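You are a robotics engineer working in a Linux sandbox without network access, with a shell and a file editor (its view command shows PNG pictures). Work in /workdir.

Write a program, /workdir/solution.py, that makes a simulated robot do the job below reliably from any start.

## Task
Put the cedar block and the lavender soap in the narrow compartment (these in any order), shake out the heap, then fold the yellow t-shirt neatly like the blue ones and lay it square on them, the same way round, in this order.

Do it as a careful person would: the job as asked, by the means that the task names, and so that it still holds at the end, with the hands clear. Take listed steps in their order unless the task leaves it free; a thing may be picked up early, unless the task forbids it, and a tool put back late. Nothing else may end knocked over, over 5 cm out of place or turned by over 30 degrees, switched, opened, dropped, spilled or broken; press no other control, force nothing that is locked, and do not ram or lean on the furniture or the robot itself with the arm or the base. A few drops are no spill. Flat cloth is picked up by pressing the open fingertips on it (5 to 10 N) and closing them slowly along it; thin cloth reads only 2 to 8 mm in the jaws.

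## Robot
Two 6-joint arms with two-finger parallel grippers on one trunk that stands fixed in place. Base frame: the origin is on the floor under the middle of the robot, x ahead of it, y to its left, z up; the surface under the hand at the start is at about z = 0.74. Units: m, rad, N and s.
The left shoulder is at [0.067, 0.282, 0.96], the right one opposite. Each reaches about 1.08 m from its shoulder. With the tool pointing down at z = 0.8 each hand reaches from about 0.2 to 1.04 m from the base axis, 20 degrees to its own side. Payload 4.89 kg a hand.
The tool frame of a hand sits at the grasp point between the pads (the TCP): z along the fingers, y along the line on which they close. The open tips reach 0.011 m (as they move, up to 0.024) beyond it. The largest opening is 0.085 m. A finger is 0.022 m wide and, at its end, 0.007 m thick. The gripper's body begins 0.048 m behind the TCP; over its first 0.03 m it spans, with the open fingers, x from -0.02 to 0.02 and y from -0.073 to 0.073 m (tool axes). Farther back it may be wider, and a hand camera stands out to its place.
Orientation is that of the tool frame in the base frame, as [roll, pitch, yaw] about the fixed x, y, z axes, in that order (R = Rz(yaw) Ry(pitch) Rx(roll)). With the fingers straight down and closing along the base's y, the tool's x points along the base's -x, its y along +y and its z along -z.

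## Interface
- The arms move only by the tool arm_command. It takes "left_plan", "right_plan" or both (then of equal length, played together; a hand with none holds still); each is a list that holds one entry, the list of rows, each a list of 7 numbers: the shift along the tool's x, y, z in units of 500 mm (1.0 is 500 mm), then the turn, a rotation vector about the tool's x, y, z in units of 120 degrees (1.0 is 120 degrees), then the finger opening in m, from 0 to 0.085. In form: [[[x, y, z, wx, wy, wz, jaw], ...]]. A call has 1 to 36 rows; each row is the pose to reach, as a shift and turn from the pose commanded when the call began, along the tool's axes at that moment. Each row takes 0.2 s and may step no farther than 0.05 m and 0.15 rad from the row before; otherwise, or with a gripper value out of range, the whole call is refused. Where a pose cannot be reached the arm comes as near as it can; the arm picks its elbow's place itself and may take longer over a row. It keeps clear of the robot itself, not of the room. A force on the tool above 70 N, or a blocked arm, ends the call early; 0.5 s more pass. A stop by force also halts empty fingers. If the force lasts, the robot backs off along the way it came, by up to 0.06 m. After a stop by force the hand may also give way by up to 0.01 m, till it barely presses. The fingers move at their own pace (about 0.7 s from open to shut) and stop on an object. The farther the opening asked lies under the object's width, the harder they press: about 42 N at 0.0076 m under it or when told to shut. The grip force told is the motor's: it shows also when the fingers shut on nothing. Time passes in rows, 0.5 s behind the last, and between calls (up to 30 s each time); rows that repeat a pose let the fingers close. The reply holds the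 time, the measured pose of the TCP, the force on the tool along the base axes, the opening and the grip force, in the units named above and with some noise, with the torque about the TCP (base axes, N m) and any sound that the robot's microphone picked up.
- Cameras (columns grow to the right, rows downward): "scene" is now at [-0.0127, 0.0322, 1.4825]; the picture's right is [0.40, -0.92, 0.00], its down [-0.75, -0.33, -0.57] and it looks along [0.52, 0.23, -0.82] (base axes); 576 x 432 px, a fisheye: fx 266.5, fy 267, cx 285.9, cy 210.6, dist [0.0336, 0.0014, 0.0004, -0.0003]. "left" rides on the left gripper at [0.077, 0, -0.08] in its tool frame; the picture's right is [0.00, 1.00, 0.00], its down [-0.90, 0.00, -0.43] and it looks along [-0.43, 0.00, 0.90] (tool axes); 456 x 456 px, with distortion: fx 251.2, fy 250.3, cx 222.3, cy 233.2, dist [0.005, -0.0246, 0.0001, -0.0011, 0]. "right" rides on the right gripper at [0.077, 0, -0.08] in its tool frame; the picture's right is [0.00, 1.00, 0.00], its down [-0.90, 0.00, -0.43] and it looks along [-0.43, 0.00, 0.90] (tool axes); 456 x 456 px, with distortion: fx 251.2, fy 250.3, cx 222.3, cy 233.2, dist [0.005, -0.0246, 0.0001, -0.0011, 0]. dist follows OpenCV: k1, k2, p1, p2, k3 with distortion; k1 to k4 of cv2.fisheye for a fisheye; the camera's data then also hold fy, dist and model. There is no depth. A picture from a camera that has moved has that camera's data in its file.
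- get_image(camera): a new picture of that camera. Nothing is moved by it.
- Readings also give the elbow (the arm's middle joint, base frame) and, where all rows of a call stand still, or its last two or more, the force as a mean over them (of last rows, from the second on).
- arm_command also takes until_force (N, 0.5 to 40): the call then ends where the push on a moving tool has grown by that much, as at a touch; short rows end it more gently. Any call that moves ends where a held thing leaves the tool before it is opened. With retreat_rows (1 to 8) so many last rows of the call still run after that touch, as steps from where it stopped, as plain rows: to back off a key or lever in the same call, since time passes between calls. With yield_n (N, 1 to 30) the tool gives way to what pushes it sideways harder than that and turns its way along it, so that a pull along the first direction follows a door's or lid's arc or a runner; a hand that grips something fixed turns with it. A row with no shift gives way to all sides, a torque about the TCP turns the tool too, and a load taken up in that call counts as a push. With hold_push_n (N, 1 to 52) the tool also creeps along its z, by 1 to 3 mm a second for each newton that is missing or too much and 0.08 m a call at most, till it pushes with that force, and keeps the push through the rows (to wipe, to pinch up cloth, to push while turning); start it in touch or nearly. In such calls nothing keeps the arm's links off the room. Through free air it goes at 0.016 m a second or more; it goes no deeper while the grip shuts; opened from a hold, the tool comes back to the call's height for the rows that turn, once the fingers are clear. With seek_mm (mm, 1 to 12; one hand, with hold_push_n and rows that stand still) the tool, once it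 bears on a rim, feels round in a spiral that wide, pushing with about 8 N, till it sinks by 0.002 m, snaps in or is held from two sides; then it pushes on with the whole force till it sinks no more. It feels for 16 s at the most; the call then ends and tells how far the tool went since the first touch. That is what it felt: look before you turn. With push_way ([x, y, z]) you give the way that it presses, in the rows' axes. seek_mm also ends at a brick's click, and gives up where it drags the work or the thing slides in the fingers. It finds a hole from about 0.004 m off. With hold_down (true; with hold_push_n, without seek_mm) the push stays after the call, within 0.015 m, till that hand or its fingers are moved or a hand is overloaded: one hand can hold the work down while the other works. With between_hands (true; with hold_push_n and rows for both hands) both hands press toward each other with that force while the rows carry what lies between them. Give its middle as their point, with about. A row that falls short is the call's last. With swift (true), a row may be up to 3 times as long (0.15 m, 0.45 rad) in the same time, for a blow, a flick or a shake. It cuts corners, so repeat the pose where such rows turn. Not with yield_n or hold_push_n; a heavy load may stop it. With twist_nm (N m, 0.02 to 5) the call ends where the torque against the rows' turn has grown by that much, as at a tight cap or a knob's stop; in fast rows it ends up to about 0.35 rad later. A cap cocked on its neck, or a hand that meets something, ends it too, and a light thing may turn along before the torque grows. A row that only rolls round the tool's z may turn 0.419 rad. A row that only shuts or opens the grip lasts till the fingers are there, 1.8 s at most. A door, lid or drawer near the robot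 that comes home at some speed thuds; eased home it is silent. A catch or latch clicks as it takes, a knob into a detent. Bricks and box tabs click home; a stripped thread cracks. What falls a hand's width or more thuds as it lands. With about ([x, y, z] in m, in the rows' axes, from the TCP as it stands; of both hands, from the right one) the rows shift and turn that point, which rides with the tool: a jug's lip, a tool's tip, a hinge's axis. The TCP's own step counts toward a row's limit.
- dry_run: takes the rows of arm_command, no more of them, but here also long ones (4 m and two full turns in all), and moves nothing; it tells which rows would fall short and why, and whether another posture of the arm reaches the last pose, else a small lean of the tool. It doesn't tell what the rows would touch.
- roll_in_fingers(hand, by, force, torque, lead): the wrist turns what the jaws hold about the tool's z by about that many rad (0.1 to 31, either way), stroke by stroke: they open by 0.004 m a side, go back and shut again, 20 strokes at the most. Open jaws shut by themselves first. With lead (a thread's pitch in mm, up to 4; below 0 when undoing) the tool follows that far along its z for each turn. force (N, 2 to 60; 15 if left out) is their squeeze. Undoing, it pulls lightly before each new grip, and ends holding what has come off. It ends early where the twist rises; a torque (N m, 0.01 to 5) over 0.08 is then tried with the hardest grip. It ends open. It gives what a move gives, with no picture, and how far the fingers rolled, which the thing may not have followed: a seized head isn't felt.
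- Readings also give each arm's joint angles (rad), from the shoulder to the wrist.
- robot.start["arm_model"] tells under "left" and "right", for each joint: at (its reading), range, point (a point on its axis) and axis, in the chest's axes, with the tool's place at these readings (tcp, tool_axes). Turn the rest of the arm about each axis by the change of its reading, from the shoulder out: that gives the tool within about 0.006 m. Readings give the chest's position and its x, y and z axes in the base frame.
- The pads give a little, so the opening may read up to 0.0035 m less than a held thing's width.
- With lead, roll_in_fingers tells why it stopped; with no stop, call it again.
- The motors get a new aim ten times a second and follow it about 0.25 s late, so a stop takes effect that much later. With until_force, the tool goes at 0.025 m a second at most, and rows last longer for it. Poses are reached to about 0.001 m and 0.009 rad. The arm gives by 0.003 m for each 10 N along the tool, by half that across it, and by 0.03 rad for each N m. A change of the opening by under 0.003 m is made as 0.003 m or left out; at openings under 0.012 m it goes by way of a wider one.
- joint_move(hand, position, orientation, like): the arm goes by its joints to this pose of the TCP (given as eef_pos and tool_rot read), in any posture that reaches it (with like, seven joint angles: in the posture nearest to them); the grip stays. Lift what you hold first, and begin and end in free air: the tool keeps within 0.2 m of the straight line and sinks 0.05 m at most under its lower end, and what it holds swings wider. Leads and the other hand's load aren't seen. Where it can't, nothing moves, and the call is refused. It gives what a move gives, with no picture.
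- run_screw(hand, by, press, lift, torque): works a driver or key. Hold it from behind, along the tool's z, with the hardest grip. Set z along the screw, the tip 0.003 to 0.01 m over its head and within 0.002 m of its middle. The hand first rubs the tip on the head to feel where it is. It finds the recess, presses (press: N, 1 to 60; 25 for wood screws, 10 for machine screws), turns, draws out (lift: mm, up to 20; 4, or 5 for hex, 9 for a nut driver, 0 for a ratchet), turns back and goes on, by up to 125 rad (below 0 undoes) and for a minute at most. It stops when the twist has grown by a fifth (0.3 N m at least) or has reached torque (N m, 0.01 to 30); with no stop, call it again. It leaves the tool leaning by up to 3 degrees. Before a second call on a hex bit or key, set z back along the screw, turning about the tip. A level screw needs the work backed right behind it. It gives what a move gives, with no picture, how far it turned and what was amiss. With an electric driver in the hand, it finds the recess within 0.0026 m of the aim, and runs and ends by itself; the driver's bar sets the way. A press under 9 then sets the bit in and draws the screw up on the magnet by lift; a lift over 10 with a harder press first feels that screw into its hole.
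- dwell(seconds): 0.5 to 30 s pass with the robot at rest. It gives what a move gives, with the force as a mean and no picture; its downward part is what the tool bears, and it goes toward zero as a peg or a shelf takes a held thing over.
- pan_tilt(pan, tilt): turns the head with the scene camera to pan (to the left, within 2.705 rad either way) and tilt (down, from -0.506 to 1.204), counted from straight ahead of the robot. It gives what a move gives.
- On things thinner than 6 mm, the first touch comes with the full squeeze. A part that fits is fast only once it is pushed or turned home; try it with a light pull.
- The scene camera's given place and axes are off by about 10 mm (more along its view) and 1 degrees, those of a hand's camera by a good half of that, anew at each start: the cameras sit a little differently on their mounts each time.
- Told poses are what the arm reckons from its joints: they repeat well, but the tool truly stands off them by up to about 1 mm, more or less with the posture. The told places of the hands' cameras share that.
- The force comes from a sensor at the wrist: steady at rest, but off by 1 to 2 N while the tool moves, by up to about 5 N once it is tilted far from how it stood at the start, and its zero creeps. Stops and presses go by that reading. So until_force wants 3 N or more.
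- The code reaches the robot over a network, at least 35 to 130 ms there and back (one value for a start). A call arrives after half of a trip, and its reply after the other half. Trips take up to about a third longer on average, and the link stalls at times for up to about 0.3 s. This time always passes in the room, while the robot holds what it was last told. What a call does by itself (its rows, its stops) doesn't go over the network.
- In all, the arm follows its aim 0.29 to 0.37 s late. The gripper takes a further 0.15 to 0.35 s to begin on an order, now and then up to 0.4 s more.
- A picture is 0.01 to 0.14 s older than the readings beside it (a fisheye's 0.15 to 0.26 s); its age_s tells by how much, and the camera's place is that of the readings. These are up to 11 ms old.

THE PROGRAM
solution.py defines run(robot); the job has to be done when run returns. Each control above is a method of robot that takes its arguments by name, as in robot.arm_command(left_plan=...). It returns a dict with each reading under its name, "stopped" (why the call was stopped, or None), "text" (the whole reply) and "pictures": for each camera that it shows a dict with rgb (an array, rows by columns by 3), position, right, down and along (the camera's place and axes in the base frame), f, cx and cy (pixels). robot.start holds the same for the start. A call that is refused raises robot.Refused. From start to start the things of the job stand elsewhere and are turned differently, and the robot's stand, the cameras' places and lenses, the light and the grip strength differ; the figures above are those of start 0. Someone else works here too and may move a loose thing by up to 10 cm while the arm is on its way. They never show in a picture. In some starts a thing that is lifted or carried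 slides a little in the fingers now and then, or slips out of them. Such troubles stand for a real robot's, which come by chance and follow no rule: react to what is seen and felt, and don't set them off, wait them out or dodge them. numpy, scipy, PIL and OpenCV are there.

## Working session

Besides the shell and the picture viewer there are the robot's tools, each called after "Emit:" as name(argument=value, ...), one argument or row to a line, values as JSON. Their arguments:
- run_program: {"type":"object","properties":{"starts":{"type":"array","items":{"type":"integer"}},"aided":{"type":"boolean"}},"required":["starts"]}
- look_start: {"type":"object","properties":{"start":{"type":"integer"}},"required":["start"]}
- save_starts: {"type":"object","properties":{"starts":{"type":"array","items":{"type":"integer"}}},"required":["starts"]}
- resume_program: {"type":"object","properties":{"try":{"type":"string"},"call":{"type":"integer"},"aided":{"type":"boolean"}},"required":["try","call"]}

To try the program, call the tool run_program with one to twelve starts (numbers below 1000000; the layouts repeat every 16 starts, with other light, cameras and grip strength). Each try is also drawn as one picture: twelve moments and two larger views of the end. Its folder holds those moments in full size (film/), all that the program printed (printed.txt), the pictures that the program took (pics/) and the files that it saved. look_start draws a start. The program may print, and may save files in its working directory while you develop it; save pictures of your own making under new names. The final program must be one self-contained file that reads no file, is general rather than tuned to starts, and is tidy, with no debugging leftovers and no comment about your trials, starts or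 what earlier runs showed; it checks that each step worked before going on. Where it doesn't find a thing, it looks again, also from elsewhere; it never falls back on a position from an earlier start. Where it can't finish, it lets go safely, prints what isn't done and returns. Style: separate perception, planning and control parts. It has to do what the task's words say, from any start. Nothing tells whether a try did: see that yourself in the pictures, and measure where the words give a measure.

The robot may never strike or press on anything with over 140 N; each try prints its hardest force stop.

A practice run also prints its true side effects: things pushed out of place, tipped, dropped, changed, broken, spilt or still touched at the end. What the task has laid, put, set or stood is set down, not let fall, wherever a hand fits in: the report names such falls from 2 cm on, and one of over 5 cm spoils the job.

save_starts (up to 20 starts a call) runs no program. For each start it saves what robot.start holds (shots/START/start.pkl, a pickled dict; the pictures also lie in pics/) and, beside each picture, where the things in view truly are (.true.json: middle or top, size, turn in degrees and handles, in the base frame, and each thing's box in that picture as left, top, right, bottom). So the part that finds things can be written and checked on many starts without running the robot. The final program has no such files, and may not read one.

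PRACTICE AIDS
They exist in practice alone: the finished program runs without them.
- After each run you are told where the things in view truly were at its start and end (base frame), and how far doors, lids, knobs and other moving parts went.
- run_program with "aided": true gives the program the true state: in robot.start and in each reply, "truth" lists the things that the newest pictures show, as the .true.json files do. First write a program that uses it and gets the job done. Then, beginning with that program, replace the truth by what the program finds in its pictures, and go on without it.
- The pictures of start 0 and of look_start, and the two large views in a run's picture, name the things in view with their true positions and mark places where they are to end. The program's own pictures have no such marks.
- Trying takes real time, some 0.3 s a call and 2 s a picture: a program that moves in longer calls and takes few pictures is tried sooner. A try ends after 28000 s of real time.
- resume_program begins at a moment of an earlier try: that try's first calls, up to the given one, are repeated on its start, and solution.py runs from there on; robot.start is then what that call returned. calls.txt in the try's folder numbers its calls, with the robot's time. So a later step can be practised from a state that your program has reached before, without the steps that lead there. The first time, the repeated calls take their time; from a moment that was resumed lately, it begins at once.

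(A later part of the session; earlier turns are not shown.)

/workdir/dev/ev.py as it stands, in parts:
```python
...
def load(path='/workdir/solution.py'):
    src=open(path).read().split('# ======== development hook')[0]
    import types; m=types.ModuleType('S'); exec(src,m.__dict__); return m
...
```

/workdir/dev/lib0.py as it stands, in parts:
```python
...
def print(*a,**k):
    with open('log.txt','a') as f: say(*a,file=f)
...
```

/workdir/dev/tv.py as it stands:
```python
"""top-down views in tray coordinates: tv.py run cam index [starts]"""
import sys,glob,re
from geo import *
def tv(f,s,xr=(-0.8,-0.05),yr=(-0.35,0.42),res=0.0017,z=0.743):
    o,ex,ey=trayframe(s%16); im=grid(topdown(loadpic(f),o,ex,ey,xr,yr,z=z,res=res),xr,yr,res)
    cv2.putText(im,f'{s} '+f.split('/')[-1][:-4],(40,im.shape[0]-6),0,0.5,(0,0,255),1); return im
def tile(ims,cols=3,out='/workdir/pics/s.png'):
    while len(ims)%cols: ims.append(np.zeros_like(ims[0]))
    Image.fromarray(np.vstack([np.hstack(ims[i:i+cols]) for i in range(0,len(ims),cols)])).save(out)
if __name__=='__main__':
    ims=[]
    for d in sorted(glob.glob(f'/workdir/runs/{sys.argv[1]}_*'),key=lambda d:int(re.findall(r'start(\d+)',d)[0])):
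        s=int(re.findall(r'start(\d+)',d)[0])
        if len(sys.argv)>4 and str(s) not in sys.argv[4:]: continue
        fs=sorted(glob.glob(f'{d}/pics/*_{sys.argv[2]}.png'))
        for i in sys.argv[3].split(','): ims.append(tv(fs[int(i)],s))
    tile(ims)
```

```bash
cd /workdir/src; cat b_see.py
```

```text
# ---------------------------------------------------------------------------------------------
# Perception
# ---------------------------------------------------------------------------------------------

# Tests on a pixel's red/green and blue/green ratios, each relative to that of the table top,
# and on its brightness.
COLOURS = {
    "yellow": lambda red, blue, light: (blue < 0.395 * (1 + red)) & (red < 1.17),
    "print": lambda red, blue, light: (red > 1.22) & (blue < 1.05),
    "blue": lambda red, blue, light: (red < 0.87) & (blue > 1.14),
    "not wood": lambda red, blue, light: blue > 1.09,
    "glare": lambda red, blue, light: (blue > 1.12) & (light > 215),
    "cedar block": lambda red, blue, light: (red > np.interp(light * (blue > 0.85), (160, 205), (1.19, 1.09))) & (blue < 1.12),
    "lavender soap": lambda red, blue, light: (red * blue > 1.24) & (blue > 1.2) & (red > 0.92),
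}
WOOD = np.array([1.055, 0.84])      # the table top's ratios relative to those of grey


def hue(colours):
    return (colours[..., ::2] + 1.0) / (colours[..., 1:2] + 1.0)


def camera_axes(picture):
    return np.array([picture["right"], picture["down"], picture["along"]], float).T


def feature_rays(picture):
    """Directions in camera axes, and descriptors, of a hand camera's keypoints."""
    grey = cv2.createCLAHE(3.0, (6, 6)).apply(cv2.cvtColor(picture["rgb"], cv2.COLOR_RGB2GRAY))
    sift = cv2.SIFT_create(1500, contrastThreshold=0.015, enable_precise_upscale=True)
    keys, descriptors = sift.detectAndCompute(grey, None)
    lens = np.array([[picture["f"], 0, picture["cx"]], [0, picture["fy"], picture["cy"]], [0, 0, 1]])
    pixels = np.array([key.pt for key in keys]).reshape(-1, 1, 2)
    flat = cv2.undistortPoints(pixels, lens, np.array(picture["dist"], float)).reshape(-1, 2)
    rays = np.c_[flat, np.ones(len(flat))]
    return rays / np.linalg.norm(rays, axis=1, keepdims=True), descriptors


def calibrate(pictures):
    """The shift and turn of a hand camera on its mount that make matched rays meet."""
    features = [feature_rays(picture) for picture in pictures]
    pairs, rays = [], []
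    for i, j in itertools.combinations(range(len(pictures)), 2):
        for best, second in cv2.BFMatcher().knnMatch(features[i][1], features[j][1], k=2):
            if best.distance < 0.78 * second.distance:
                pairs.append((i, j))
                rays.append((features[i][0][best.queryIdx], features[j][0][best.trainIdx]))
    rays = np.array(rays)
    axes = np.array([camera_axes(picture) for picture in pictures])[np.array(pairs)]
    places = np.array([picture["position"] for picture in pictures])[np.array(pairs)]

    def misses(mount):
        """The angle by which the two rays of each match miss, and how far ahead they cross."""
        first, second = np.einsum("nkij,nkj->kni", axes @ turn(mount[3:]), rays)
        baseline = np.diff(places + axes @ mount[:3], axis=1)[:, 0]
        normal = np.cross(first, second)
        sine = np.linalg.norm(normal, axis=1) + 1e-9
        ranges = [np.sum(np.cross(baseline, ray) * normal, axis=1) / sine ** 2 for ray in (second, first)]
        return np.sum(baseline * normal, axis=1) / sine / (np.hypot(*ranges) + 1e-9), np.minimum(*ranges)

    mount, spread = np.zeros(6), np.array([0.004] * 3 + [0.007] * 3)
    for gate in (0.04, 0.012, 0.005):
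        miss, ahead = misses(mount)
        good = (np.abs(miss) < gate) & (ahead > 0.15) & (ahead < 2)
        mount = least_squares(lambda m: np.r_[misses(m)[0][good] / 0.002, m / spread], mount,
                              loss="soft_l1", x_scale=spread).x
    return mount


class View:
    """A picture with its camera's corrected place and the table's colour in it."""

    def __init__(self, picture, mount=np.zeros(6)):
        self.picture = picture
        self.position = picture["position"] + camera_axes(picture) @ mount[:3]
        self.axes = camera_axes(picture) @ turn(mount[3:])
        self.balance = self.table_hue()

    def table_hue(self):
        if self.picture["model"] == "fisheye":      # the table is the brighter half of what lies ahead
            ahead = self.colours(Grid(BASE, (0.4, 1.0), (-0.3, 0.5), 0.01).points(TABLE)).reshape(-1, 3)
            guess = np.median(hue(ahead[ahead[:, 1] >= np.median(ahead[:, 1])]), axis=0)
        else:                                       # the grey gripper is the darkest part of the lowest rows
            lowest = self.picture["rgb"][-60:].reshape(-1, 3)
            guess = hue(lowest[lowest[:, 1] <= np.percentile(lowest[:, 1], 30)].mean(axis=0)) * WOOD
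        pixels = self.picture["rgb"][::2, ::2].reshape(-1, 3)
        wood = np.all(np.abs(hue(pixels) - guess) < 0.06, axis=1) & (pixels[:, 1] > 120) & (pixels[:, 0] < 253)
        return np.median(hue(pixels[wood]), axis=0) if wood.sum() > 500 else guess

    def project(self, points):
        x, y, z = np.moveaxis((points - self.position) @ self.axes, -1, 0)
        k = self.picture["dist"]
        if self.picture["model"] == "fisheye":
            radius = np.hypot(x, y) + 1e-12
            angle = np.arctan2(radius, z)
            scale = angle * np.polyval([k[3], k[2], k[1], k[0], 1], angle ** 2) / radius
            u, v = x * scale, y * scale
        else:
            x, y = x / np.maximum(z, 1e-4), y / np.maximum(z, 1e-4)
            square = np.minimum(x * x + y * y, 2.5)
            scale = np.polyval([k[4], k[1], k[0], 1], square)
            u = x * scale + 2 * k[2] * x * y + k[3] * (square + 2 * x * x)
            v = y * scale + 2 * k[3] * x * y + k[2] * (square + 2 * y * y)
        return self.picture["f"] * u + self.picture["cx"], self.picture["fy"] * v + self.picture["cy"]

    def colours(self, points):
        """The colours seen at a grid of points; black outside the picture."""
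        columns, rows = (np.clip(pixel, -9, 9999).astype(np.float32) for pixel in self.project(points))
        seen = cv2.remap(self.picture["rgb"], columns, rows, cv2.INTER_LINEAR)
        return cv2.GaussianBlur(seen.astype(float), (0, 0), 0.8)

    def shows(self, colour, points):
        seen = self.colours(points)
        red, blue = np.moveaxis(hue(seen) / self.balance, -1, 0)
        return COLOURS[colour](red, blue, seen[..., 1]) & (seen[..., 1] > 55)

    def behind_fingers(self, points):
        """Whether a hand's open fingers may hide these points from its camera."""
        x, y, z = np.moveaxis((points - self.position) @ self.axes, -1, 0)
        return (np.abs(x) > 0.25 * z) & (y > 0.16 * z + 0.7 * np.maximum(np.abs(x) - 0.55 * z, 0))


class Grid:
    """A level raster, to see a part of the table as from straight above."""

    def __init__(self, frame, xs, ys, pitch=0.002):
        self.x, self.y = np.meshgrid(np.arange(*xs, pitch), np.arange(*ys, pitch))
        self.frame, self.pitch = frame, pitch

    def points(self, z):
        return self.frame.at(self.x, self.y, z)

    def mask(self, views, colour, heights):
        """The cells that have this colour in all of the views and at all of the heights."""
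        return np.all([view.shows(colour, self.points(z)) for view in views for z in heights], axis=0)

    def blobs(self, mask, thinnest=0.006):
        """The mask's patches with their holes filled, largest first."""
        brush = np.ones((round(thinnest / self.pitch) | 1,) * 2, np.uint8)
        mask = cv2.morphologyEx(mask.astype(np.uint8), cv2.MORPH_OPEN, brush)
        contours = cv2.findContours(mask, cv2.RETR_EXTERNAL, cv2.CHAIN_APPROX_NONE)[0]
        flat = self.points(TABLE)
        return [Blob(flat[cv2.drawContours(np.zeros_like(mask), [contour], 0, 1, -1) > 0],
                     flat[contour[:, 0, 1], contour[:, 0, 0]], self.pitch)
                for contour in sorted(contours, key=cv2.contourArea, reverse=True)[:12]]


class Blob:
    """A patch of one colour: its cells and its outline, in the base frame."""

    def __init__(self, cells, outline, pitch):
        self.cells, self.outline, self.pitch = cells, outline, pitch
        self.area = len(cells) * pitch ** 2
        self.middle = cells.mean(axis=0)

    def box(self):
        """The smallest rectangle round it, x along its length."""
        centre, size, degrees = cv2.minAreaRect(self.outline[:, :2].astype(np.float32))
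        angle = np.radians(degrees + 90 * (size[1] > size[0]))
        return Frame(centre, angle, np.sort(size)[::-1] + self.pitch / 2)

    def hull(self):
        """Indices of the outline's convex corners, in the outline's order."""
        return np.sort(cv2.convexHull(self.outline[:, :2].astype(np.float32), returnPoints=False)[:, 0])

    def distance(self, points):
        """Distance from the outline."""
        return np.linalg.norm(np.asarray(points)[..., None, :2] - self.outline[:, :2], axis=-1).min(axis=-1)


class Scene(namedtuple("Scene", "pile tray compartment edge")):
    """The frames of the things that stay where they are."""

    def floor_at(self, point):
        if self.pile.distance(point) < 0:
            return PILE_TOP
        return TRAY_FLOOR if self.tray.distance(point) < 0 else TABLE


def convex_patches(mask, sure):
    """The mask's small patches that have a fair share of sure cells, filled out to their convex hulls."""
    filled = np.zeros(mask.shape, bool)
    solid = cv2.morphologyEx(mask.astype(np.uint8), cv2.MORPH_OPEN, np.ones((3, 3)))
    for contour in cv2.findContours(solid, cv2.RETR_EXTERNAL, cv2.CHAIN_APPROX_SIMPLE)[0]:
        if 12 < max(cv2.boundingRect(contour)[2:]) < 100:
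            patch = cv2.fillConvexPoly(np.zeros_like(solid), cv2.convexHull(contour), 1) > 0
            filled |= patch & (sure[patch].mean() > 0.1)
    return filled


def find_roughly(view):
    """Middles of the yellow heap and of the blue pile beside it, from the head camera."""
    grid = Grid(BASE, (0.2, 1.15), (-0.6, 0.6), 0.004)
    heaps = [blob for blob in grid.blobs(grid.mask([view], "yellow", [TRAY_RIM]), 0.03) if blob.area > 0.012]
    piles = [blob for blob in grid.blobs(grid.mask([view], "blue", [PILE_TOP]), 0.03) if 0.025 < blob.area < 0.08]
    if not heaps or not piles:
        return None
    return heaps[0].middle, min(piles, key=lambda blob: np.linalg.norm(blob.middle - heaps[0].middle)).middle


def find_pile(view, near):
    """The top shirt of the blue pile, y toward its collar."""
    grid = Grid(Frame(near, 0.0), (-0.25, 0.25), (-0.25, 0.25), 0.001)
    boxes = [blob.box() for blob in grid.blobs(grid.mask([view], "blue", [PILE_TOP - 0.004]), 0.011)]
    if not boxes or not (0.15 < boxes[0].size[1] and boxes[0].size[0] < 0.28):
        return None
    pile = Frame(boxes[0].origin, boxes[0].angle - np.pi / 2, boxes[0].size[::-1])
    top = Grid(pile, (-0.05, 0.05), (0.022 - pile.size[1] / 2, pile.size[1] / 2 - 0.022))
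    shade = np.log(view.colours(top.points(PILE_TOP))[..., 1] + 1)
    seams = (shade - cv2.GaussianBlur(shade, (0, 0), 3)) ** 2
    collar_ahead = seams[top.y > 0.04].mean() > seams[top.y < -0.04].mean()
    return pile if collar_ahead else pile.shifted(0, 0, np.pi)


def find_tray(view, pile):
    """The tray's outer rectangle, y from the narrow compartment to the wide one, and the narrow one."""
    grid = Grid(pile, (-0.25, 0.25), (-0.28, 0.28), 0.001)
    mask = grid.mask([view], "not wood", [TRAY_FLOOR]) & ~view.behind_fingers(grid.points(TRAY_FLOOR))
    floors = grid.blobs(mask, 0.011)
    wide = [blob for blob in floors if blob.area > 0.04 and pile.distance(blob.middle) < 0]
    narrow = [blob for blob in floors if 0.2 < blob.box().size[0] < 0.3 and 0.03 < blob.box().size[1] < 0.08]
    if not wide or not narrow:
        return None
    floor = Blob(wide[0].cells, np.vstack([wide[0].outline, narrow[0].outline]), grid.pitch).box()
    if abs(floor.size[1] - narrow[0].box().size[0]) > 0.012 or floor.size[0] > 0.36:
        return None
    angle = floor.angle + np.pi * ((wide[0].middle - narrow[0].middle) @ floor.ex < 0) - np.pi / 2
    tray = Frame(floor.origin, angle, floor.size[::-1] + 2 * TRAY_WALL)
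    # The divider hides a strip of the narrow floor; its top edge shows where that floor ends.
    seen_to = np.percentile(tray.local(narrow[0].outline)[:, 1], 80)
    eye = tray.local(view.position)[1]
    ends = seen_to + max(eye - seen_to, 0) * (TRAY_RIM - TRAY_FLOOR) / (view.position[2] - TRAY_FLOOR)
    begins = -floor.size[0] / 2
    return tray, Frame(tray.at(0, (begins + ends) / 2), angle, (floor.size[1], ends - begins))


def find_table_edge(view, tray):
    """Axes on the table's near edge: x along it, zero at the tray's middle, and y into the table."""
    grid = Grid(tray, (-0.62, -0.16), (-0.36, -0.13))
    green = view.colours(grid.points(TABLE))[..., 1]
    rise = np.clip(green[2:] - green[:-2], 0, 20) * (cv2.erode(green, np.ones((9, 9)))[1:-1] > 80)
    xs, columns = grid.x[0], np.arange(green.shape[1])

    def strength(line):
        rows = np.round((np.polyval(line, xs) - grid.y[1, 0]) / grid.pitch).astype(int)
        return rise[np.clip(rows, 0, len(rise) - 1), columns].mean()

    line = max(itertools.product(np.arange(-0.14, 0.14, 0.005), np.arange(-0.3, -0.15, 0.002)), key=strength)
    return tray.shifted(0, line[1], np.arctan(line[0])) if strength(line) > 5 else None


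def find_block(view, name, scene, near, reach):
    """The footprint of a block within reach of a point: what its top and its foot have in common."""
    grid = Grid(Frame(near, 0.0), (-reach, reach), (-reach, reach), 0.001)
    along, inward = np.moveaxis(scene.edge.local(grid.points(TABLE)), -1, 0)
    footprint = (inward > 0.004) & (along < scene.tray.size[0] / 2)
    on_wood = scene.tray.distance(grid.points(TABLE)) > 0
    for z in scene.floor_at(near) + np.array([0.003, BLOCK_HEIGHT - 0.002]):
        coloured = grid.mask([view], name, [z])
        shining = grid.mask([view], "glare", [z]) & on_wood & (name == "lavender soap")
        footprint &= convex_patches(coloured | shining, coloured)
    for blob in grid.blobs(footprint, 0.008):
        box = blob.box()
        if 0.043 < box.size[0] < 0.066 and 0.016 < box.size[1] < 0.048 and blob.area > 0.65 * box.size.prod():
            return box
    return None


def find_shirt(views, scene):
    """The yellow shirt on the table. Several views from different sides trim off what stands high."""
    grid = Grid(scene.edge, (-0.74, -0.1), (-0.04, 0.6))
    mask = grid.mask(views, "yellow", [TABLE + 0.005]) & (scene.tray.distance(grid.points(TABLE)) > 0.006)
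    blobs = grid.blobs(mask)
    return blobs[0] if blobs and blobs[0].area > 0.012 else None


def find_packet(view, pile):
    """The yellow shirt on the pile."""
    grid = Grid(pile, (-0.2, 0.2), (-0.22, 0.22))
    blobs = grid.blobs(grid.mask([view], "yellow", [PILE_TOP + 0.012]), 0.014)
    return blobs[0] if blobs and blobs[0].area > 0.012 else None


def find_print(view, shirt, height=TABLE + 0.005):
    """The middle of the print on the shirt's front, if it can be seen."""
    grid = Grid(Frame(shirt.middle, 0.0), (-0.25, 0.25), (-0.25, 0.25))
    for spot in grid.blobs(grid.mask([view], "print", [height]), 0.01):
        if spot.area < 0.004 and np.linalg.norm(shirt.cells - spot.middle, axis=1).min() < 0.004:
            return spot.middle
    return None


def far_ends(shirt):
    """Pairs of points on two ends that stick out far from each other, those most like the sleeves first."""
    pairs = []
    for pair in sorted(itertools.combinations(shirt.outline[shirt.hull()], 2), key=lambda pair: -math.dist(*pair)):
        if all(max(min(math.dist(tip, end) for end in other) for tip in pair) > 0.08 for other in pairs):
            pairs.append(pair)

    def local(tip, other):
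        return Frame(tip, heading_of(other - tip)).local(shirt.cells).T

    def on_end(tip, other):
        depth, aside = local(tip, other)
        return shirt.cells[(np.abs(depth - 0.018) < 0.002) & (np.abs(aside) < 0.04)].mean(axis=0)

    if shirt.area > 0.11:       # lying open, it has most of its cloth on one side of the line through its sleeves
        pairs.sort(key=lambda pair: -abs(np.sign(local(*pair)[1]).mean()) * (math.dist(*pair) > 0.41))
    return [sorted([on_end(*pair), on_end(*pair[::-1])], key=lambda point: -point[1])
            for pair in pairs[:6] if math.dist(*pair) > 0.1]


def full_length(y):
    """The length of the smooth shirt at this distance from its axis."""
    return SHIRT_LENGTH - np.interp(abs(y), (0, 0.052, 0.16), (0.012, 0, 0.05))


class Outline:
    """A shirt that lies with its collar end toward the tray, in its own axes: x from the hem, y across."""

    def __init__(self, blob, edge):
        self.blob = blob
        self.place(edge)
        for _ in range(3):      # the hem and the sides next to it stand at right angles
            points = self.frame.local(blob.outline) @ [1, 1j]
            chords = (np.roll(points, 4) - np.roll(points, -4))[points.real < 0.12]
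            self.place(self.frame.shifted(0, 0, np.angle(np.sum(chords ** 4)) / 4))
        self.neck = self.find_neck()

    def place(self, frame):
        """Takes these axes, moved along their x to the hem."""
        x, y = frame.local(self.blob.cells).T
        lanes = np.linspace(*np.percentile(y[x < x.min() + 0.15], [15, 85]), 15)
        hem = np.median([x[np.abs(y - lane) < 0.003].min(initial=1.0) for lane in lanes])
        self.frame, self.x, self.y = frame.shifted(hem, 0), x - hem, y
        self.length = self.x.max()

    def centre_on_neck(self, unfolded):
        """Lays the x axis through the middles of neck and hem, the latter reckoned from the unfolded sides."""
        hem = self.frame.at(0, np.mean([self.flank(side) - side * HALF_BODY for side in unfolded]))
        self.place(Frame(hem, self.frame.angle if self.neck is None else heading_of(self.neck - hem)))
        return self

    def centre_on_sides(self):
        """Lays the x axis midway between the two sides."""
        stations = np.linspace(0.04, self.length - 0.06, 20)
        slope, offset = np.polyfit(stations, [(self.side(x, -1) + self.side(x, 1)) / 2 for x in stations], 1)
        self.place(self.frame.shifted(0, offset, np.arctan(slope)))
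        return self

    def side(self, x, side):
        """The y of the near (-1) or far (1) edge."""
        band = side * self.y[np.abs(self.x - x) < 0.004]
        if not len(band):
            raise Trouble("the shirt is shorter than it should be")
        return side * band.max()

    def flank(self, side):
        """The y of a side next to the hem."""
        return np.median([self.side(x, side) for x in np.linspace(0.04, 0.1, 7)])

    def lane(self, y, beyond=0.0):
        """The x of the cells at this y."""
        cells = self.x[(np.abs(self.y - y) < 0.003) & (self.x > beyond)]
        if not len(cells):
            raise Trouble("a part of the shirt does not show")
        return cells

    def top(self, y):
        """The x of the upper edge, at the lower side of a finger's width."""
        return min(self.lane(y + aside).max() for aside in (-0.006, 0, 0.006))

    def width(self, x):
        return self.side(x, 1) - self.side(x, -1)

    def axis(self):
        return (self.flank(-1) + self.flank(1)) / 2

    def shortfall(self, side):
        """How much a half of the shirt is shorter than it would be without pleats."""
        lanes = side * np.array([0.052, 0.08, 0.11])
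        return np.mean([full_length(y) - np.ptp(self.lane(self.axis() + y, -1.0)) for y in lanes])

    def expect(self, narrowest, widest):
        """Makes sure that the shirt lies at its full length, and that its body is of such a width."""
        widths = [self.width(x) for x in (0.1, 0.16, 0.22)]
        if self.length < SHIRT_LENGTH - 0.04 or min(widths) < narrowest or np.median(widths) > widest:
            raise Trouble("the shirt does not lie as it should for the next fold")
        return self

    def shows_hem(self):
        """Whether the end away from the tray is straight, square to the sides and as wide as the hem."""
        if self.length < 0.18 or not 0.2 < self.width(0.08) < 0.345:
            return False
        hem = [self.lane(self.flank(-1) + y, -1.0).min() for y in np.linspace(0.05, 0.19, 7)]
        near = [self.side(x, -1) - self.flank(-1) for x in (0.05, 0.07, 0.09)]
        return np.abs(hem).max() < 0.025 and np.abs(near).max() < 0.012

    def find_neck(self):
        """The point between the two tips of the neckline, if they show at the outline's end."""
        corners = self.blob.outline[self.blob.hull()]
        for first, second in zip(corners, np.roll(corners, -1, axis=0)):
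            middle, chord = (first + second) / 2, second - first
            if (0.075 < abs(chord @ self.frame.ey) < 0.14 and abs(chord @ self.frame.ex) < 0.04
                    and self.frame.local(middle)[0] > self.length - 0.025
                    and np.linalg.norm(self.blob.outline - middle, axis=1).min() > 0.006):
                return middle
        return None


def packet_faults(view, pile):
    """What keeps the yellow shirt on the pile from being neat, in words."""
    packet = find_packet(view, pile)
    if packet is None:
        return ["it is not on the pile"]
    points = pile.local(packet.outline)
    beyond = np.array([-points.min(axis=0), points.max(axis=0)]) - pile.size / 2
    spot = find_print(view, packet, PILE_TOP + 0.025)
    checks = {f"it sticks out by {beyond.max():.3f} m": beyond.max() > 0.019,
              f"it ends {-beyond.min():.3f} m short of an edge": beyond.min() < -0.025,
              "it is not square": packet.area < 0.8 * np.ptp(points, axis=0).prod(),
              "its front is not in the middle on top": spot is None or abs(pile.local(spot)[0]) > 0.025}
    return [fault for fault, found in checks.items() if found]


def shoulder_width(shirt, frame, side):
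    """From the neckline's tip to the fold beside it, in a shirt that lies roughly along these axes."""
    x, y = (frame.local(shirt.cells) * [1, side]).T
    tip = np.argmax(np.where((y > -0.014) & (y < 0.085), x, -np.inf))
    edge = [y[np.abs(x - x[tip] + down) < 0.003].max(initial=y[tip]) for down in (0.05, 0.06, 0.07)]
    return np.median(edge) - y[tip]
```

```bash
cd /workdir/src; cat hook.py variants.py; cat ../dev/ed.py; ls ../runs | tail -15; cat ../dev/mock2.py; cat ../dev/fin.py
```

```text
# ======== development hook (not part of the final program) ========
import time as _time, traceback as _tb, sys as _sys, builtins as _b
np.set_printoptions(precision=3, suppress=True, linewidth=200)
_t0 = _time.time()
def log(*a):
    with open('log.txt', 'a') as f: _b.print(*a, file=f)
def print(*a): log('PRINT', *a); _b.print(*a)
_J = {}
def _wrap(cls, name, after=None, before=None):
    f = getattr(cls, name)
    def g(self, *a, **k):
        if before: before(self, *a, **k)
        r = f(self, *a, **k)
        if after: after(self, r, *a, **k)
        return r
    setattr(cls, name, g)
def _caller():
    return '/'.join(f.name for f in _tb.extract_stack() if hasattr(Job, f.name) and f.name not in ('attempt', '__init__', 'snap', 'look', 'seek'))
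def _played(self, r, rows, hands, **o):
    s = self.state; c = _caller()
    if 'survey' in c and not r: return
    extra = [l[:160] for l in s['text'].split('\n') if not l.startswith(('left_', 'right_', 'chest', 'head', 'clock', 'stops so')) and 'allow a turn' not in l and l]
    log(f"t={s['clock']:.1f} real={_time.time()-_t0:.0f} {c.split('/')[-1]} n={len(rows)}", o, *[f"{h[0]}:{self.aims()[h].tip} F{np.round(s[h+'_wrist_force'],0)} gap {s[h+'_finger_gap']:.4f}" for h in hands], r or '', extra or '')
_wrap(Arms, 'play', _played)
def _shirt(self, r, cam):
    sc = _J['job'].scene
    for t in self.state.get('truth', []):
        if t['name'] == 'yellow t-shirt' and sc and 'stow' not in _caller():
            F = sc.pile if sc.tray.distance(np.array(t['centre'])) < 0 else sc.edge
            log('   TRUE', _caller().split('/')[-1], *[np.r_[F.local(np.array(p)), p[2]] for p in t['own_corners'] + [t['neck']]], 'open', t['lies_open'], 'top', t['top_z'], 'corners', *F.local(np.array(t['corners']))); break
_wrap(Arms, 'picture', _shirt)
def _outline(o, r, *a):
    e = _J['job'].scene.edge
    log('   OUTLINE', _caller().split('/')[-1], 'hem', e.local(o.frame.origin), 'ang %.1f len %.3f area %.4f neck %s' % (np.degrees(wrap(o.frame.angle - e.angle)), o.length, o.blob.area, o.neck is not None and o.frame.local(o.neck)),
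        *[np.array([o.side(x, s) for x in np.arange(0.02, o.length - 0.02, 0.04)]) for s in (-1, 1)])
_wrap(Outline, '__init__', _outline); _wrap(Outline, 'centre_on_neck', _outline); _wrap(Outline, 'centre_on_sides', _outline)
_wrap(Arms, 'spread', lambda self, r, *a: log('   SPAN %.3f' % r))
def _stacked(self, r):
    p, arms = self.scene.pile, self.arms
    for x in (-0.07, 0.07): self.look(p.at(x, 0), 0.3)
    self.look(p.origin, 0.4)
    arms.travel(PARKED)
_wrap(Job, 'stack', _stacked)
_nm = next_move
def next_move(o, front, done):
    r = _nm(o, front, done)
    try: log('   MOVE', r, 'area %.3f len %.3f short %.3f %.3f hem %s front %s neck %s' % (o.blob.area, o.length, o.shortfall(-1), o.shortfall(1), o.shows_hem(), front, o.neck is not None))
    except Trouble: log('   MOVE', r)
    if FLIP and done[1:] == ['ends', 'side']: r = 'turn'
    if r is None: _b.print('moves', *done[1:])
    return r
FLIP = False
_wrap(Job, 'shake_out', None, lambda self: self.arms.turn_head(0.05, 0.7))
_pa = pinch_aims
def pinch_aims(p, tray):
    r = _pa(p, tray); e = _J['job'].scene.edge
    log('   PINCH', *[f"{h} {e.local(p[h].point)} twist {wrap(lean_and_heading(h, r[h])[1] - p[h].heading):.2f} tilt {np.linalg.norm(lean_and_heading(h, r[h])[0]):.2f}" for h in HANDS]); return r
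def _carried(self, r, legs, **o):
    c = _caller()
    if o.get('swift') or 'lay_strip' in c:
        self.picture('scene')
    global SLIP
    if SLIP and SLIP[0] in c:
        hand, SLIP = SLIP[1], None
        self.set_jaws({hand: 0.03}); self.move({hand: Aim(self.aims()[hand].tip + 0.03 * UP)}); self.set_jaws({hand: 0.0}); self.check_hold()
SLIP = None
_wrap(Arms, 'carry', _carried)
def _keep(self, r):
    import pickle
    pickle.dump({'mount': self.mount, **{k: (f.origin, f.angle, f.size) for k, f in self.scene._asdict().items()}}, open('scene.pkl', 'wb'))
_wrap(Job, 'survey', _keep)
_wrap(Job, '__init__', lambda self, r, robot: _J.update(job=self))
_wrap(Job, 'grip_block', None, lambda self, name, g: log('   GRIP', name, self.blocks[name].origin, self.blocks[name].size, 'room %.3f width %.3f' % (g.room, g.width), g.offset))
_run = run
def layout(robot):
    x = np.array(robot.start['left_eef_pos'][:2] + robot.start['right_eef_pos'][:2]) if isinstance(robot.start['left_eef_pos'], list) else np.r_[robot.start['left_eef_pos'][:2], robot.start['right_eef_pos'][:2]]
    heap, pile = find_roughly(View(robot.start['pictures']['scene']))
    for t in robot.start.get('truth', []):
        if t['name'] == 'wardrobe tray':
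            return int(np.argmin(np.linalg.norm(np.array([(0.493,-0.192),(0.459,-0.234),(0.453,-0.233),(0.563,-0.12),(0.636,-0.125),(0.523,-0.163),(0.577,-0.055),(0.569,-0.212),(0.55,-0.017),(0.564,-0.043),(0.488,-0.127),(0.535,-0.153),(0.588,-0.123),(0.629,-0.127),(0.497,-0.123),(0.493,-0.112)]) - t['centre'][:2], axis=1)))
VARIANTS = {}
def run(robot):
    v = VARIANTS.get(layout(robot), {}); globals().update(v); log('VARIANT', v)
    try: _run(robot)
    except Exception:
        log(_tb.format_exc()); _b.print('EXC', _tb.format_exc()[-300:])
    _J['job'].arms.picture('scene')
L=dict(SIDE_DROP=0.07, SIDE_RISE=0.07); F=dict(FLAT=0.004); O=dict(OVERSHOOT=0.014)
VARIANTS = {0: F, 1: {**L, **F}, 2: {**F, **O}, 3: L, 4: {}, 5: {**L, **O}, 6: L, 7: F, 8: {**L, **F, **O}, 9: {}, 10: dict(L, SLIP=("shake_by_ends", "right")), 11: O, 12: L, 13: {**L, **F}, 14: dict(SLIP=("shake_by_side", "left")), 15: {**L, **F}}
def sub(path, old, new):
    path='/workdir/src/'+path; s=open(path).read(); assert s.count(old)==1,(path,s.count(old),old[:60]); open(path,'w').write(s.replace(old,new))
def between(path, a, b, new):
    path='/workdir/src/'+path; s=open(path).read(); i=s.index(a); j=s.index(b,i); open(path,'w').write(s[:i]+new+s[j:])
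017_start97
017_start98
017_start99
018_start112
018_start113
018_start114
018_start115
018_start116
018_start117
018_start118
018_start119
018_start120
018_start122
018_start125
018_start126
"""kinematic stand-in that replays real pictures, chosen by the calling step"""
import sys,glob,pickle,json,os,traceback,time,numpy as np
sys.path.insert(0,'/workdir/dev')
from scipy.spatial.transform import Rotation as Rot
import lib0,geo
os.makedirs('/tmp/mock',exist_ok=True); os.chdir('/tmp/mock')
class Mock:
    class Refused(Exception): pass
    def __init__(s,k,ns):
        s.k=k; s.ns=ns; s.start=pickle.load(open(f'/workdir/shots/{k}/start.pkl','rb'))
        s.start['truth']=json.load(open(f'/workdir/shots/{k}/pics/000_scene.true.json'))['things']
        s.st=dict(s.start); s.n=0; s.sv=[geo.loadpic(f) for f in sorted(glob.glob(f'/workdir/runs/012_start{k+16}/pics/*_left.png'))]
        s.start['pictures']['left']=s.sv[0]; s.i=0; s.c=0
        s.cl={k:geo.loadpic(f'/workdir/runs/015_start65/pics/{n}_left.png') for k,n in dict(B='081',flat='099',half='113',strip='127',end='149').items()}
        s.sc=pickle.load(open('/workdir/runs/015_start65/scene.pkl','rb'))
    def moved(s,p,name='edge'):
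        o1,a1,_=s.sc[name]; J=s.ns['_J']['job']; e=getattr(J.scene,name); R=Rot.from_euler('z',e.angle-a1).as_matrix()
        v=s.ns['View'](p,s.sc['mount']); ax=R@v.axes@Rot.from_rotvec(-J.mount[3:]).as_matrix()
        return {**p,'position':e.origin+R@(v.position-o1)-ax@J.mount[:3],'right':ax[:,0],'down':ax[:,1],'along':ax[:,2]}
    def arm_command(s,**k):
        s.n+=1; where=[f.name for f in traceback.extract_stack() if hasattr(s.ns['Job'],f.name) or f.name=='run'][-1]
        for h in ('left','right'):
            if h+'_plan' not in k: continue
            rows=k[h+'_plan'][0]; assert 1<=len(rows)<=36; json.dumps(k)
            p0=np.array(s.st[h+'_eef_pos']); R0=Rot.from_euler('xyz',s.st[h+'_tool_rot']).as_matrix(); pp,RR=p0,R0
            m=3 if k.get('swift') else 1; worst=0; j=0; low=9
            for r in rows:
                p=p0+R0@np.array(r[:3])*0.5; R=R0@Rot.from_rotvec(np.array(r[3:6])*np.radians(120)).as_matrix()
                assert np.linalg.norm(p-pp)<=0.05*m+1e-9 and Rot.from_matrix(RR.T@R).magnitude()<=0.15*m+1e-9 and 0<=r[6]<=0.085,(where,h,r)
                st,j6,_=lib0.posture(h,p,R); worst=max(worst,st); j=max(j,abs(j6)); pp,RR=p,R; low=min(low,(p+R@[0.077,0,-0.088])[2])
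            if worst>0.814 or j>2.95 or low<0.772: print('  !!',where,h,'reach %.3f j6 %.2f cam %.3f'%(worst,j,low))
            s.st[h+'_eef_pos']=list(pp); s.st[h+'_tool_rot']=list(Rot.from_matrix(RR).as_euler('xyz'))
            s.st[h+'_finger_gap']=max(0.003,rows[-1][6]) if not(where=='grip_block' and rows[-1][6]<0.04 and len(rows)==1) else rows[-1][6]+0.015
            s.st[h+'_finger_force']=40*(rows[-1][6]<0.001)
        s.st['clock']+=0.2*len(rows)+0.5
        return dict(s.st)
    def get_image(s,camera):
        st=[f.name for f in traceback.extract_stack()]; J=s.ns['_J']['job']
        if camera!='left': p=s.start['pictures'][camera]
        elif 'see_pile' in st or sys._getframe(4).f_locals.get('what')=='the tray': p=s.sv[4]
        elif 'survey' in st and 'seek' in st: p=s.sv[1]
        elif 'survey' in st: s.i+=1; p=s.sv[s.i]
        elif 'grip_block' in st: p={**s.sv[6],'rgb':s.sv[6]['rgb']*0}
        elif 'stow_blocks' in st: p=s.sv[6]
        elif 'shake_by_ends' in st: s.c+=1; p=s.sv[7+s.c%2]
        elif 'shake_out' in st:
            s.m=getattr(s,'m',-1)+1; p=s.sv[7] if s.m==0 else s.moved(s.cl[['B','flat','flat','flat','flat','flat','flat','flat'][min(s.m-1,7)]])
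        elif 'fold_side' in st:
            s.f=getattr(s,'f',-1)+1; p=s.moved(s.cl[['flat','half','half','strip'][min(s.f,3)]])
        elif 'lay_strip' in st: p=s.moved(s.cl['strip'])
        else: p=s.moved(s.cl['end'],'pile')
        return {**s.st,'pictures':{camera:p}}
    def pan_tilt(s,pan,tilt): return dict(s.st)
for k in map(int,sys.argv[1:]):
    ns={}; exec(open('/workdir/solution.py').read(),ns); ns['VARIANTS']={k:dict(FLAT=-0.008)}; t=time.time()
    if os.path.exists('log.txt'): os.remove('log.txt')
    mb=ns['Job'].measure_block; done={}
    sd=ns['Job'].set_block_down
    def setd(j,name,grip,place):
        r=sd(j,name,grip,place); done[name]=ns['Frame'](place.origin,place.angle,(0.05,0.033)); return r
    def meas(j,name):
        b=mb(j,name); j.blocks.update(done); return j.blocks[name]
    ns['Job'].set_block_down=setd; ns['Job'].measure_block=meas
    m=Mock(k,ns); print('==',k); ns['run'](m); print('  clock',round(m.st['clock']),'calls',m.n,'cpu',round(time.time()-t))
    os.system(f"cp log.txt log{k}.txt; grep -E 'Trace|Error' log.txt")
"""fin.py RUN [starts]: last strip view and the final packet, per start"""
from ev import *
ims=[]
for s,d in dirs(sys.argv[1],[int(a) for a in sys.argv[2:]]):
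    m,sc=scene(d); fs=sorted(glob.glob(d+'/pics/*_left.png'))
    ps=[loadpic(f) for f in fs]
    hi=[(f,p) for f,p in zip(fs,ps) if p['along'][2]<-0.9 and p['position'][2]>1.09]
    strip=[f for f,p in hi if sc.edge.local(p['position'])[0]<-0.25][-1]
    a=td(strip,sc.edge,m,(-0.66,-0.14),(-0.02,0.26),res=0.00114,step=0)
    b=td(fs[-1],sc.pile,m,(-0.16,0.16),(-0.16,0.16),z=0.8,res=0.0007,step=0)
    x,y=sc.pile.size/2; cv2.rectangle(b,(int((0.16-x)/0.0007),int((0.16-y)/0.0007)),(int((0.16+x)/0.0007),int((0.16+y)/0.0007)),(255,0,0),1)
    ims.append(np.vstack([a[:,:456],b[:,:456]]))
tile(ims,4 if len(ims)>6 else 3)
```

```bash
cd /workdir/runs/018_start114; ls; grep -n -B6 -A6 -i "force\b.*N\|stopped\|Trying" log.txt | cut -c1-330 | tail -60; cat printed.txt
```

```text
calls.txt
film
film.png
log.txt
pics
printed.txt
scene.pkl
solution.py
3-t=35.0 real=49 measure_block n=4 {} l:[0.494 0.027 0.858] F[ 1. -1.  1.] gap 0.0853 r:[ 0.449 -0.5    0.98 ] F[0. 0. 0.] gap 0.0853  
4-   GRIP lavender soap [0.449 0.035 0.   ] [0.053 0.035] room 0.017 width 0.053 [-0.  0.  0.]
5-t=37.8 real=52 grip_block n=9 {} l:[0.448 0.035 0.791] F[ 1. -0.  0.] gap 0.0673  
6-t=41.1 real=57 grip_block n=13 {'until_force': 6} l:[0.449 0.035 0.741] F[ 0. -1.  0.] gap 0.0673  
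7-t=42.6 real=58 grip_block n=1 {} l:[0.449 0.035 0.741] F[ 1. -1.  1.] gap 0.0521  
8-t=45.4 real=62 set_block_down n=11 {} l:[ 0.318 -0.177  0.782] F[ 1. -0. -1.] gap 0.0521  
9:t=48.2 real=67 set_block_down n=10 {'until_force': 6} l:[ 0.318 -0.177  0.746] F[ 1. -0.  1.] gap 0.0521 stopped in row 10 (left hand): the force on the tool changed by as much as was asked; the commanded pose now lies on the row's line, as far along as the tool got ["stopped in row 10 (left hand): the force on the tool change
10-t=49.8 real=69 set_block_down n=1 {} l:[ 0.318 -0.177  0.746] F[ 0. -0.  0.] gap 0.0676  
11-t=51.1 real=70 set_block_down n=3 {} l:[ 0.318 -0.177  0.846] F[ 0. -0. -1.] gap 0.0676  
12-t=52.5 real=72 measure_block n=3 {} l:[ 0.358 -0.201  0.859] F[ 0. -1. -0.] gap 0.0853 r:[ 0.45 -0.5   0.98] F[0. 0. 0.] gap 0.0853  
13-t=54.9 real=76 measure_block n=8 {} l:[0.585 0.023 0.858] F[-0. -1. -0.] gap 0.0853 r:[ 0.449 -0.5    0.98 ] F[ 0. -1.  0.] gap 0.0853  
14-   GRIP cedar block [0.54  0.028 0.   ] [0.05  0.033] room 0.065 width 0.050 [-0.  0.  0.]
15-t=56.8 real=79 grip_block n=5 {} l:[0.539 0.028 0.791] F[ 1. -0.  1.] gap 0.0645  
16-t=60.1 real=84 grip_block n=13 {'until_force': 6} l:[0.539 0.028 0.741] F[-0. -0.  0.] gap 0.0645  
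17-t=61.6 real=85 grip_block n=1 {} l:[0.539 0.028 0.741] F[-0. -0.  1.] gap 0.0499  
18-t=64.7 real=89 set_block_down n=12 {} l:[ 0.396 -0.099  0.782] F[ 1. -0. -0.] gap 0.0499  
19:t=67.5 real=94 set_block_down n=10 {'until_force': 6} l:[ 0.396 -0.099  0.746] F[ 0. -1.  1.] gap 0.0499 stopped in row 10 (left hand): the force on the tool changed by as much as was asked; the commanded pose now lies on the row's line, as far along as the tool got ["stopped in row 10 (left hand): the force on the tool chang
20-t=68.7 real=95 set_block_down n=1 {} l:[ 0.396 -0.099  0.746] F[ 0. -1.  0.] gap 0.0648  
21-t=70.0 real=96 set_block_down n=3 {} l:[ 0.396 -0.099  0.846] F[ 1. -1. -0.] gap 0.0648  
22-t=71.4 real=99 measure_block n=4 {} l:[ 0.438 -0.116  0.859] F[ 0. -1. -0.] gap 0.0853 r:[ 0.449 -0.5    0.98 ] F[0. 0. 0.] gap 0.0853  
23-t=75.6 real=104 see_shirt n=10 {} l:[0.72  0.049 1.097] F[ 1. -1.  0.] gap 0.0853 r:[ 0.45 -0.5   0.98] F[ 0. -1.  0.] gap 0.0853  
24-   TRUE see_shirt [-0.277  0.222  0.741] [-0.306  0.289  0.741] [-0.224  0.373  0.741] [-0.361  0.221  0.741] [-0.307  0.382  0.745] open 0.21 top 0.851 corners [-0.378  0.199] [-0.323  0.184] [-0.205  0.376] [-0.291  0.404]
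25-   OUTLINE shake_out hem [-0.22  0.15] ang 69.9 len 0.232 area 0.0302 neck False [0.079 0.058 0.053 0.041 0.058] [0.181 0.204 0.213 0.203 0.192]
--
109-t=214.6 real=1121 fold_side n=3 {} l:[0.799 0.229 0.847] F[-0.  1. -1.] gap 0.0403  
110-t=218.8 real=1158 fold_side n=13 {} l:[ 0.707 -0.05   0.986] F[-0. -1. -1.] gap 0.0853  
111-   TRUE fold_side [-0.604  0.116  0.756] [-0.599  0.149  0.756] [-0.273  0.133  0.764] [-0.272  0.161  0.757] [-0.193  0.145  0.742] open 0.52 top 0.783 corners [-0.613  0.214] [-0.614  0.051] [-0.206  0.05 ] [-0.2    0.231]
112-PRINT excess -0.004
113-t=220.3 real=1169 fold_side n=1 {} r:[0.597 0.028 0.77 ] F[-2. -1.  1.] gap 0.0400  
114-t=221.6 real=1178 fold_side n=3 {} r:[0.574 0.048 0.858] F[-1. -1.  2.] gap 0.0400  
115:t=224.2 real=1181 see_pile n=14 {} l:[ 0.564 -0.192  1.   ] F[ 7. -3. -0.] gap 0.0853 r:[ 0.49 -0.28  0.93] F[-5.  2. -1.] gap 0.0400 stopped in row 11 (left hand): the force on the tool passed its limit at 90 N (the readings are from after the stop) (hand on the other arm); the commanded pose is now the measured one ['stopp
116:PRINT Trying again: stopped in row 11 (left hand): the force on the tool passed its limit at 90 N (the readings are from after the stop) (hand on the other arm); the commanded pose is now the measured one
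117-t=226.4 real=1183 recover n=1 {} l:[ 0.563 -0.192  1.   ] F[ 0. -1.  0.] gap 0.0853 r:[ 0.49  -0.279  0.931] F[-0. -0.  1.] gap 0.0521  
118-t=227.3 real=1185 recover n=1 {} l:[ 0.564 -0.192  0.999] F[ 5. -5.  2.] gap 0.0853 r:[ 0.49  -0.279  0.93 ] F[-6.  3. -0.] gap 0.0521  
119-t=229.3 real=1188 see_pile n=6 {} l:[ 0.475 -0.258  0.995] F[-0. -1. -0.] gap 0.0853 r:[ 0.45  -0.501  0.979] F[ 0. -0.  0.] gap 0.0521  
120-   TRUE see_pile [-0.604  0.116  0.756] [-0.599  0.149  0.756] [-0.28   0.127  0.771] [-0.272  0.161  0.758] [-0.193  0.145  0.742] open 0.52 top 0.778 corners [-0.613  0.214] [-0.614  0.051] [-0.206  0.05 ] [-0.2    0.231]
121-t=232.9 real=1193 see_shirt n=10 {} l:[0.711 0.078 1.04 ] F[-0. -1. -1.] gap 0.0853 r:[ 0.45 -0.5   0.98] F[ 0. -1.  0.] gap 0.0521  
122-   TRUE see_shirt [-0.604  0.116  0.756] [-0.599  0.149  0.756] [-0.28   0.127  0.771] [-0.272  0.161  0.758] [-0.193  0.145  0.742] open 0.52 top 0.778 corners [-0.613  0.214] [-0.614  0.051] [-0.206  0.05 ] [-0.2    0.231]
moves ends side stroke
excess 0.014
excess -0.004
Trying again: stopped in row 11 (left hand): the force on the tool passed its limit at 90 N (the readings are from after the stop) (hand on the other arm); the commanded pose is now the measured one
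Edges: [-0.09   0.102 -0.112  0.122]
Done.
```

```bash
cd /workdir; cat dev/lib0.py | head -80; cat dev/ev.py; python -c "
import pickle,numpy as np
np.set_printoptions(precision=3,suppress=True)
s=pickle.load(open('shots/0/start.pkl','rb'))
for h in ('left','right'):
    print(h); m=s['arm_model'][h]; print(m)
"
```

```text
import time
import numpy as np, cv2
from scipy.spatial.transform import Rotation as Rot, Slerp
np.set_printoptions(precision=3, suppress=True, linewidth=160)
HANDS=('left','right')
say=print
def print(*a,**k):
    with open('log.txt','a') as f: say(*a,file=f)
def which(robot):
    x=round(things(robot.start)['wardrobe tray']['centre'][0],3),round(things(robot.start)['wardrobe tray']['centre'][1],3)
    return [(0.493,-0.192),(0.459,-0.234),(0.453,-0.233),(0.563,-0.12),(0.636,-0.125),(0.523,-0.163),(0.577,-0.055),(0.569,-0.212),(0.55,-0.017),(0.564,-0.043),(0.488,-0.127),(0.535,-0.153),(0.588,-0.123),(0.629,-0.127),(0.497,-0.123),(0.493,-0.112)].index(x)
BASE={'left':np.array([0.06,0.42,0.96]),'right':np.array([0.06,-0.42,0.96])}
def unit(v):
    v=np.asarray(v,float); return v/np.linalg.norm(v)
def tool(yaw=0.0,tilt=0.0):
    """fingers down; the camera lies behind, against the heading yaw; tilt swings the fingertips toward the heading"""
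    return (Rot.from_euler('z',yaw)*Rot.from_euler('y',-tilt)).as_matrix()@np.diag([-1.,1,-1])
def frame(z,x):
    z=unit(z); x=unit(np.asarray(x,float)-np.dot(x,z)*z); return np.stack([x,np.cross(z,x),z],1)
class Bot:
    def __init__(s,robot):
        s.r=robot; s.st=dict(robot.start); s.jaw={h:min(0.085,s.st[h+'_finger_gap']) for h in HANDS}
        for h in HANDS:
            if s.st[h+'_finger_force']>5: s.jaw[h]=0.0
        s.t0=time.time()
    def note(s,rep):
        s.st.update(rep); return rep
    def pose(s,h):
        return np.array(s.st[h+'_eef_pos']),Rot.from_euler('xyz',s.st[h+'_tool_rot']).as_matrix()
    def show(s,tag=''):
        print(f"[{tag}] t={s.st['clock']:.1f} real={time.time()-s.t0:.0f}",*[f"{h[0]}:{np.array(s.st[h+'_eef_pos'])} F{np.array(s.st[h+'_wrist_force'])} gap {s.st[h+'_finger_gap']:.4f} {s.st[h+'_finger_force']:.0f}N" for h in HANDS],s.st.get('stopped'),flush=True)
    def rows(s,h,track):
        p0,R0=s.pose(h)
        return [[*map(float,R0.T@(p-p0)/0.5),*map(float,Rot.from_matrix(R0.T@R).as_rotvec()/np.radians(120)),float(j)] for p,R,j in track]
    def play(s,tracks,**o):
        n=max(len(t) for t in tracks.values())
        tracks={h:t+[t[-1]]*(n-len(t)) for h,t in tracks.items()}
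        for i in range(0,n,36):
            rep=s.note(s.r.arm_command(**{h+'_plan':[s.rows(h,t[i:i+36])] for h,t in tracks.items()},**o))
            for h,t in tracks.items(): s.jaw[h]=t[i:i+36][-1][2]
            if rep['stopped']: print('STOP',rep['stopped']); break
        return rep
    def path(s,legs,step=0.045,turn=0.135):
        """legs: list of {hand:(p,R,jaw)} with optional 'step'/'n'"""
        hs=[h for h in HANDS if any(h in l for l in legs)]
        cur={h:(*s.pose(h),s.jaw[h]) for h in hs}; tr={h:[] for h in hs}
        for l in legs:
            nxt={}
            for h in hs:
                g=tuple(l.get(h,()))+(None,)*3
                nxt[h]=tuple(cur[h][k] if g[k] is None else (np.array(g[k],float) if k<2 else g[k]) for k in range(3))
            rv={h:Rot.from_matrix(cur[h][1].T@nxt[h][1]).as_rotvec() for h in hs}
            n=max([l.get('n',1)]+[int(np.ceil(max(np.linalg.norm(nxt[h][0]-cur[h][0])/l.get('step',step),np.linalg.norm(rv[h])/turn)-1e-6)) for h in hs])
            for i in range(1,n+1):
                f=i/n
                for h in hs:
                    a,b=cur[h],nxt[h]
                    tr[h].append((a[0]+f*(b[0]-a[0]),a[1]@Rot.from_rotvec(f*rv[h]).as_matrix(),a[2]+f*(b[2]-a[2])))
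            cur=nxt
        return tr
    def go(s,*legs,step=0.045,turn=0.13,**o):
        tr=s.path(legs,step,turn)
        tr={h:[(p,lean(h,p,R,0.811),j) for p,R,j in t] for h,t in tr.items()}
        out={h:[] for h in tr}; cur={h:(*s.pose(h),s.jaw[h]) for h in tr}; lim=0.145*(3 if o.get('swift') else 1)
        for i in range(len(next(iter(tr.values())))):
            rv={h:Rot.from_matrix(cur[h][1].T@tr[h][i][1]).as_rotvec() for h in tr}
            n=max(1,int(np.ceil(max(np.linalg.norm(v) for v in rv.values())/lim)))
            for h in tr:
                a,c=cur[h],tr[h][i]
                out[h]+=[(a[0]+(c[0]-a[0])*k/n,a[1]@Rot.from_rotvec(rv[h]*k/n).as_matrix(),c[2]) for k in range(1,n+1)]
                cur[h]=c
        return s.play(out,**o)
    def pic(s,cam):
        rep=s.note(s.r.get_image(camera=cam)); return rep['pictures'][cam]
    def head(s,pan,tilt): return s.note(s.r.pan_tilt(pan=pan,tilt=tilt))
def things(rep):
    T={}
    for th in rep.get('truth',[]): T.setdefault(th['name'],th)
    return T
def posture(h,p,R):
"""edge-frame top-down views of a run's left pictures, with calibration: ev.py RUN starts 'picture numbers per start as negative indices'"""
import sys,glob,re,pickle,importlib.util
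from geo import *
from tv import tile
def load(path='/workdir/solution.py'):
    src=open(path).read().split('# ======== development hook')[0]
    import types; m=types.ModuleType('S'); exec(src,m.__dict__); return m
S=load()
def scene(d):
    k=pickle.load(open(d+'/scene.pkl','rb'))
    return k['mount'],S.Scene(*[S.Frame(*k[n]) for n in S.Scene._fields])
def view(f,mount):
    return S.View(loadpic(f),mount if 'left' in f else np.zeros(6))
def td(f,frame,mount,xr,yr,z=0.745,res=0.0014,step=0.1,label=None):
    v=view(f,mount)
    X,Y=np.meshgrid(np.arange(xr[0],xr[1],res),np.arange(yr[1],yr[0],-res))
    c,r=v.project(frame.at(X,Y,z))
    im=cv2.remap(v.picture['rgb'],c.astype(np.float32),r.astype(np.float32),cv2.INTER_CUBIC)
    if step: im=grid(im,xr,yr,res,step)
    cv2.putText(im,label or (f.split('/')[-3][4:]+' '+f.split('/')[-1][:-4]),(40,im.shape[0]-6),0,0.5,(0,0,255),1); return im
def dirs(run,starts=None):
    for d in sorted(glob.glob(f'/workdir/runs/{run}_*'),key=lambda d:int(re.findall(r'start(\d+)',d)[0])):
        s=int(re.findall(r'start(\d+)',d)[0])
        if not starts or s in starts: yield s,d
if __name__=='__main__':
    ims=[]
    for s,d in dirs(sys.argv[1],[int(a) for a in sys.argv[3:]]):
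        m,sc=scene(d); fs=sorted(glob.glob(d+'/pics/*_left.png'))
        for i in sys.argv[2].split(','): ims.append(td(fs[int(i)],sc.edge,m,(-0.72,-0.08),(-0.05,0.5)))
    tile(ims)
left
{'at': [-0.05428, 0.17733, 0.0, 1.61949, 1.79717, 1.57097, -0.05411], 'range': [[-2.96706, 2.96706], [-1.65806, 1.95477], [0.0, 0.0], [0.03491, 2.86234], [-1.15192, 4.76475], [-2.96706, 2.96706], [-3.05433, 3.05433]], 'point': [[0.06, 0.42, 0.0], [0.0675, 0.2822, 0.0], [0.0675, 0.2822, 0.0], [0.1352, 0.4171, 0.4183], [0.5167, 0.4378, 0.3305], [0.5236, 0.311, 0.3305], [0.6235, 0.3164, 0.2305]], 'axis': [[0.0, 0.0, -1.0], [-0.0542, 0.9985, 0.0], [0.0, 0.0, 0.0], [-0.0542, 0.9985, 0.0], [0.0542, -0.9985, 0.0], [0.9985, 0.0542, 0.0004], [-0.0004, -0.0003, 1.0]], 'slides': [False, False, False, False, False, False, False], 'tcp': [0.6235, 0.3164, 0.0885], 'tool_axes': [[-1.0, -0.0001, -0.0004], [-0.0001, 1.0, 0.0003], [0.0004, 0.0003, -1.0]]}
right
{'at': [-0.05341, 0.31748, 0.0, 1.52053, 1.83923, 1.57045, -0.05393], 'range': [[-2.96706, 2.96706], [-1.65806, 1.95477], [0.0, 0.0], [0.03491, 2.86234], [-1.15192, 4.76475], [-2.96706, 2.96706], [-3.05433, 3.05433]], 'point': [[0.06, -0.42, 0.0], [0.0674, -0.2822, 0.0], [0.0674, -0.2822, 0.0], [0.1929, -0.4201, 0.4037], [0.5704, -0.4403, 0.3002], [0.5772, -0.3135, 0.3002], [0.6772, -0.3188, 0.2003]], 'axis': [[0.0, 0.0, 1.0], [0.0534, 0.9986, 0.0], [0.0, 0.0, 0.0], [0.0534, 0.9986, 0.0], [-0.0534, -0.9986, 0.0], [-0.9986, 0.0534, -0.0011], [0.0011, 0.0003, -1.0]], 'slides': [False, False, False, False, False, False, False], 'tcp': [0.6773, -0.3187, 0.0583], 'tool_axes': [[-1.0, -0.0006, -0.0011], [-0.0006, 1.0, 0.0003], [0.0011, 0.0003, -1.0]]}
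```

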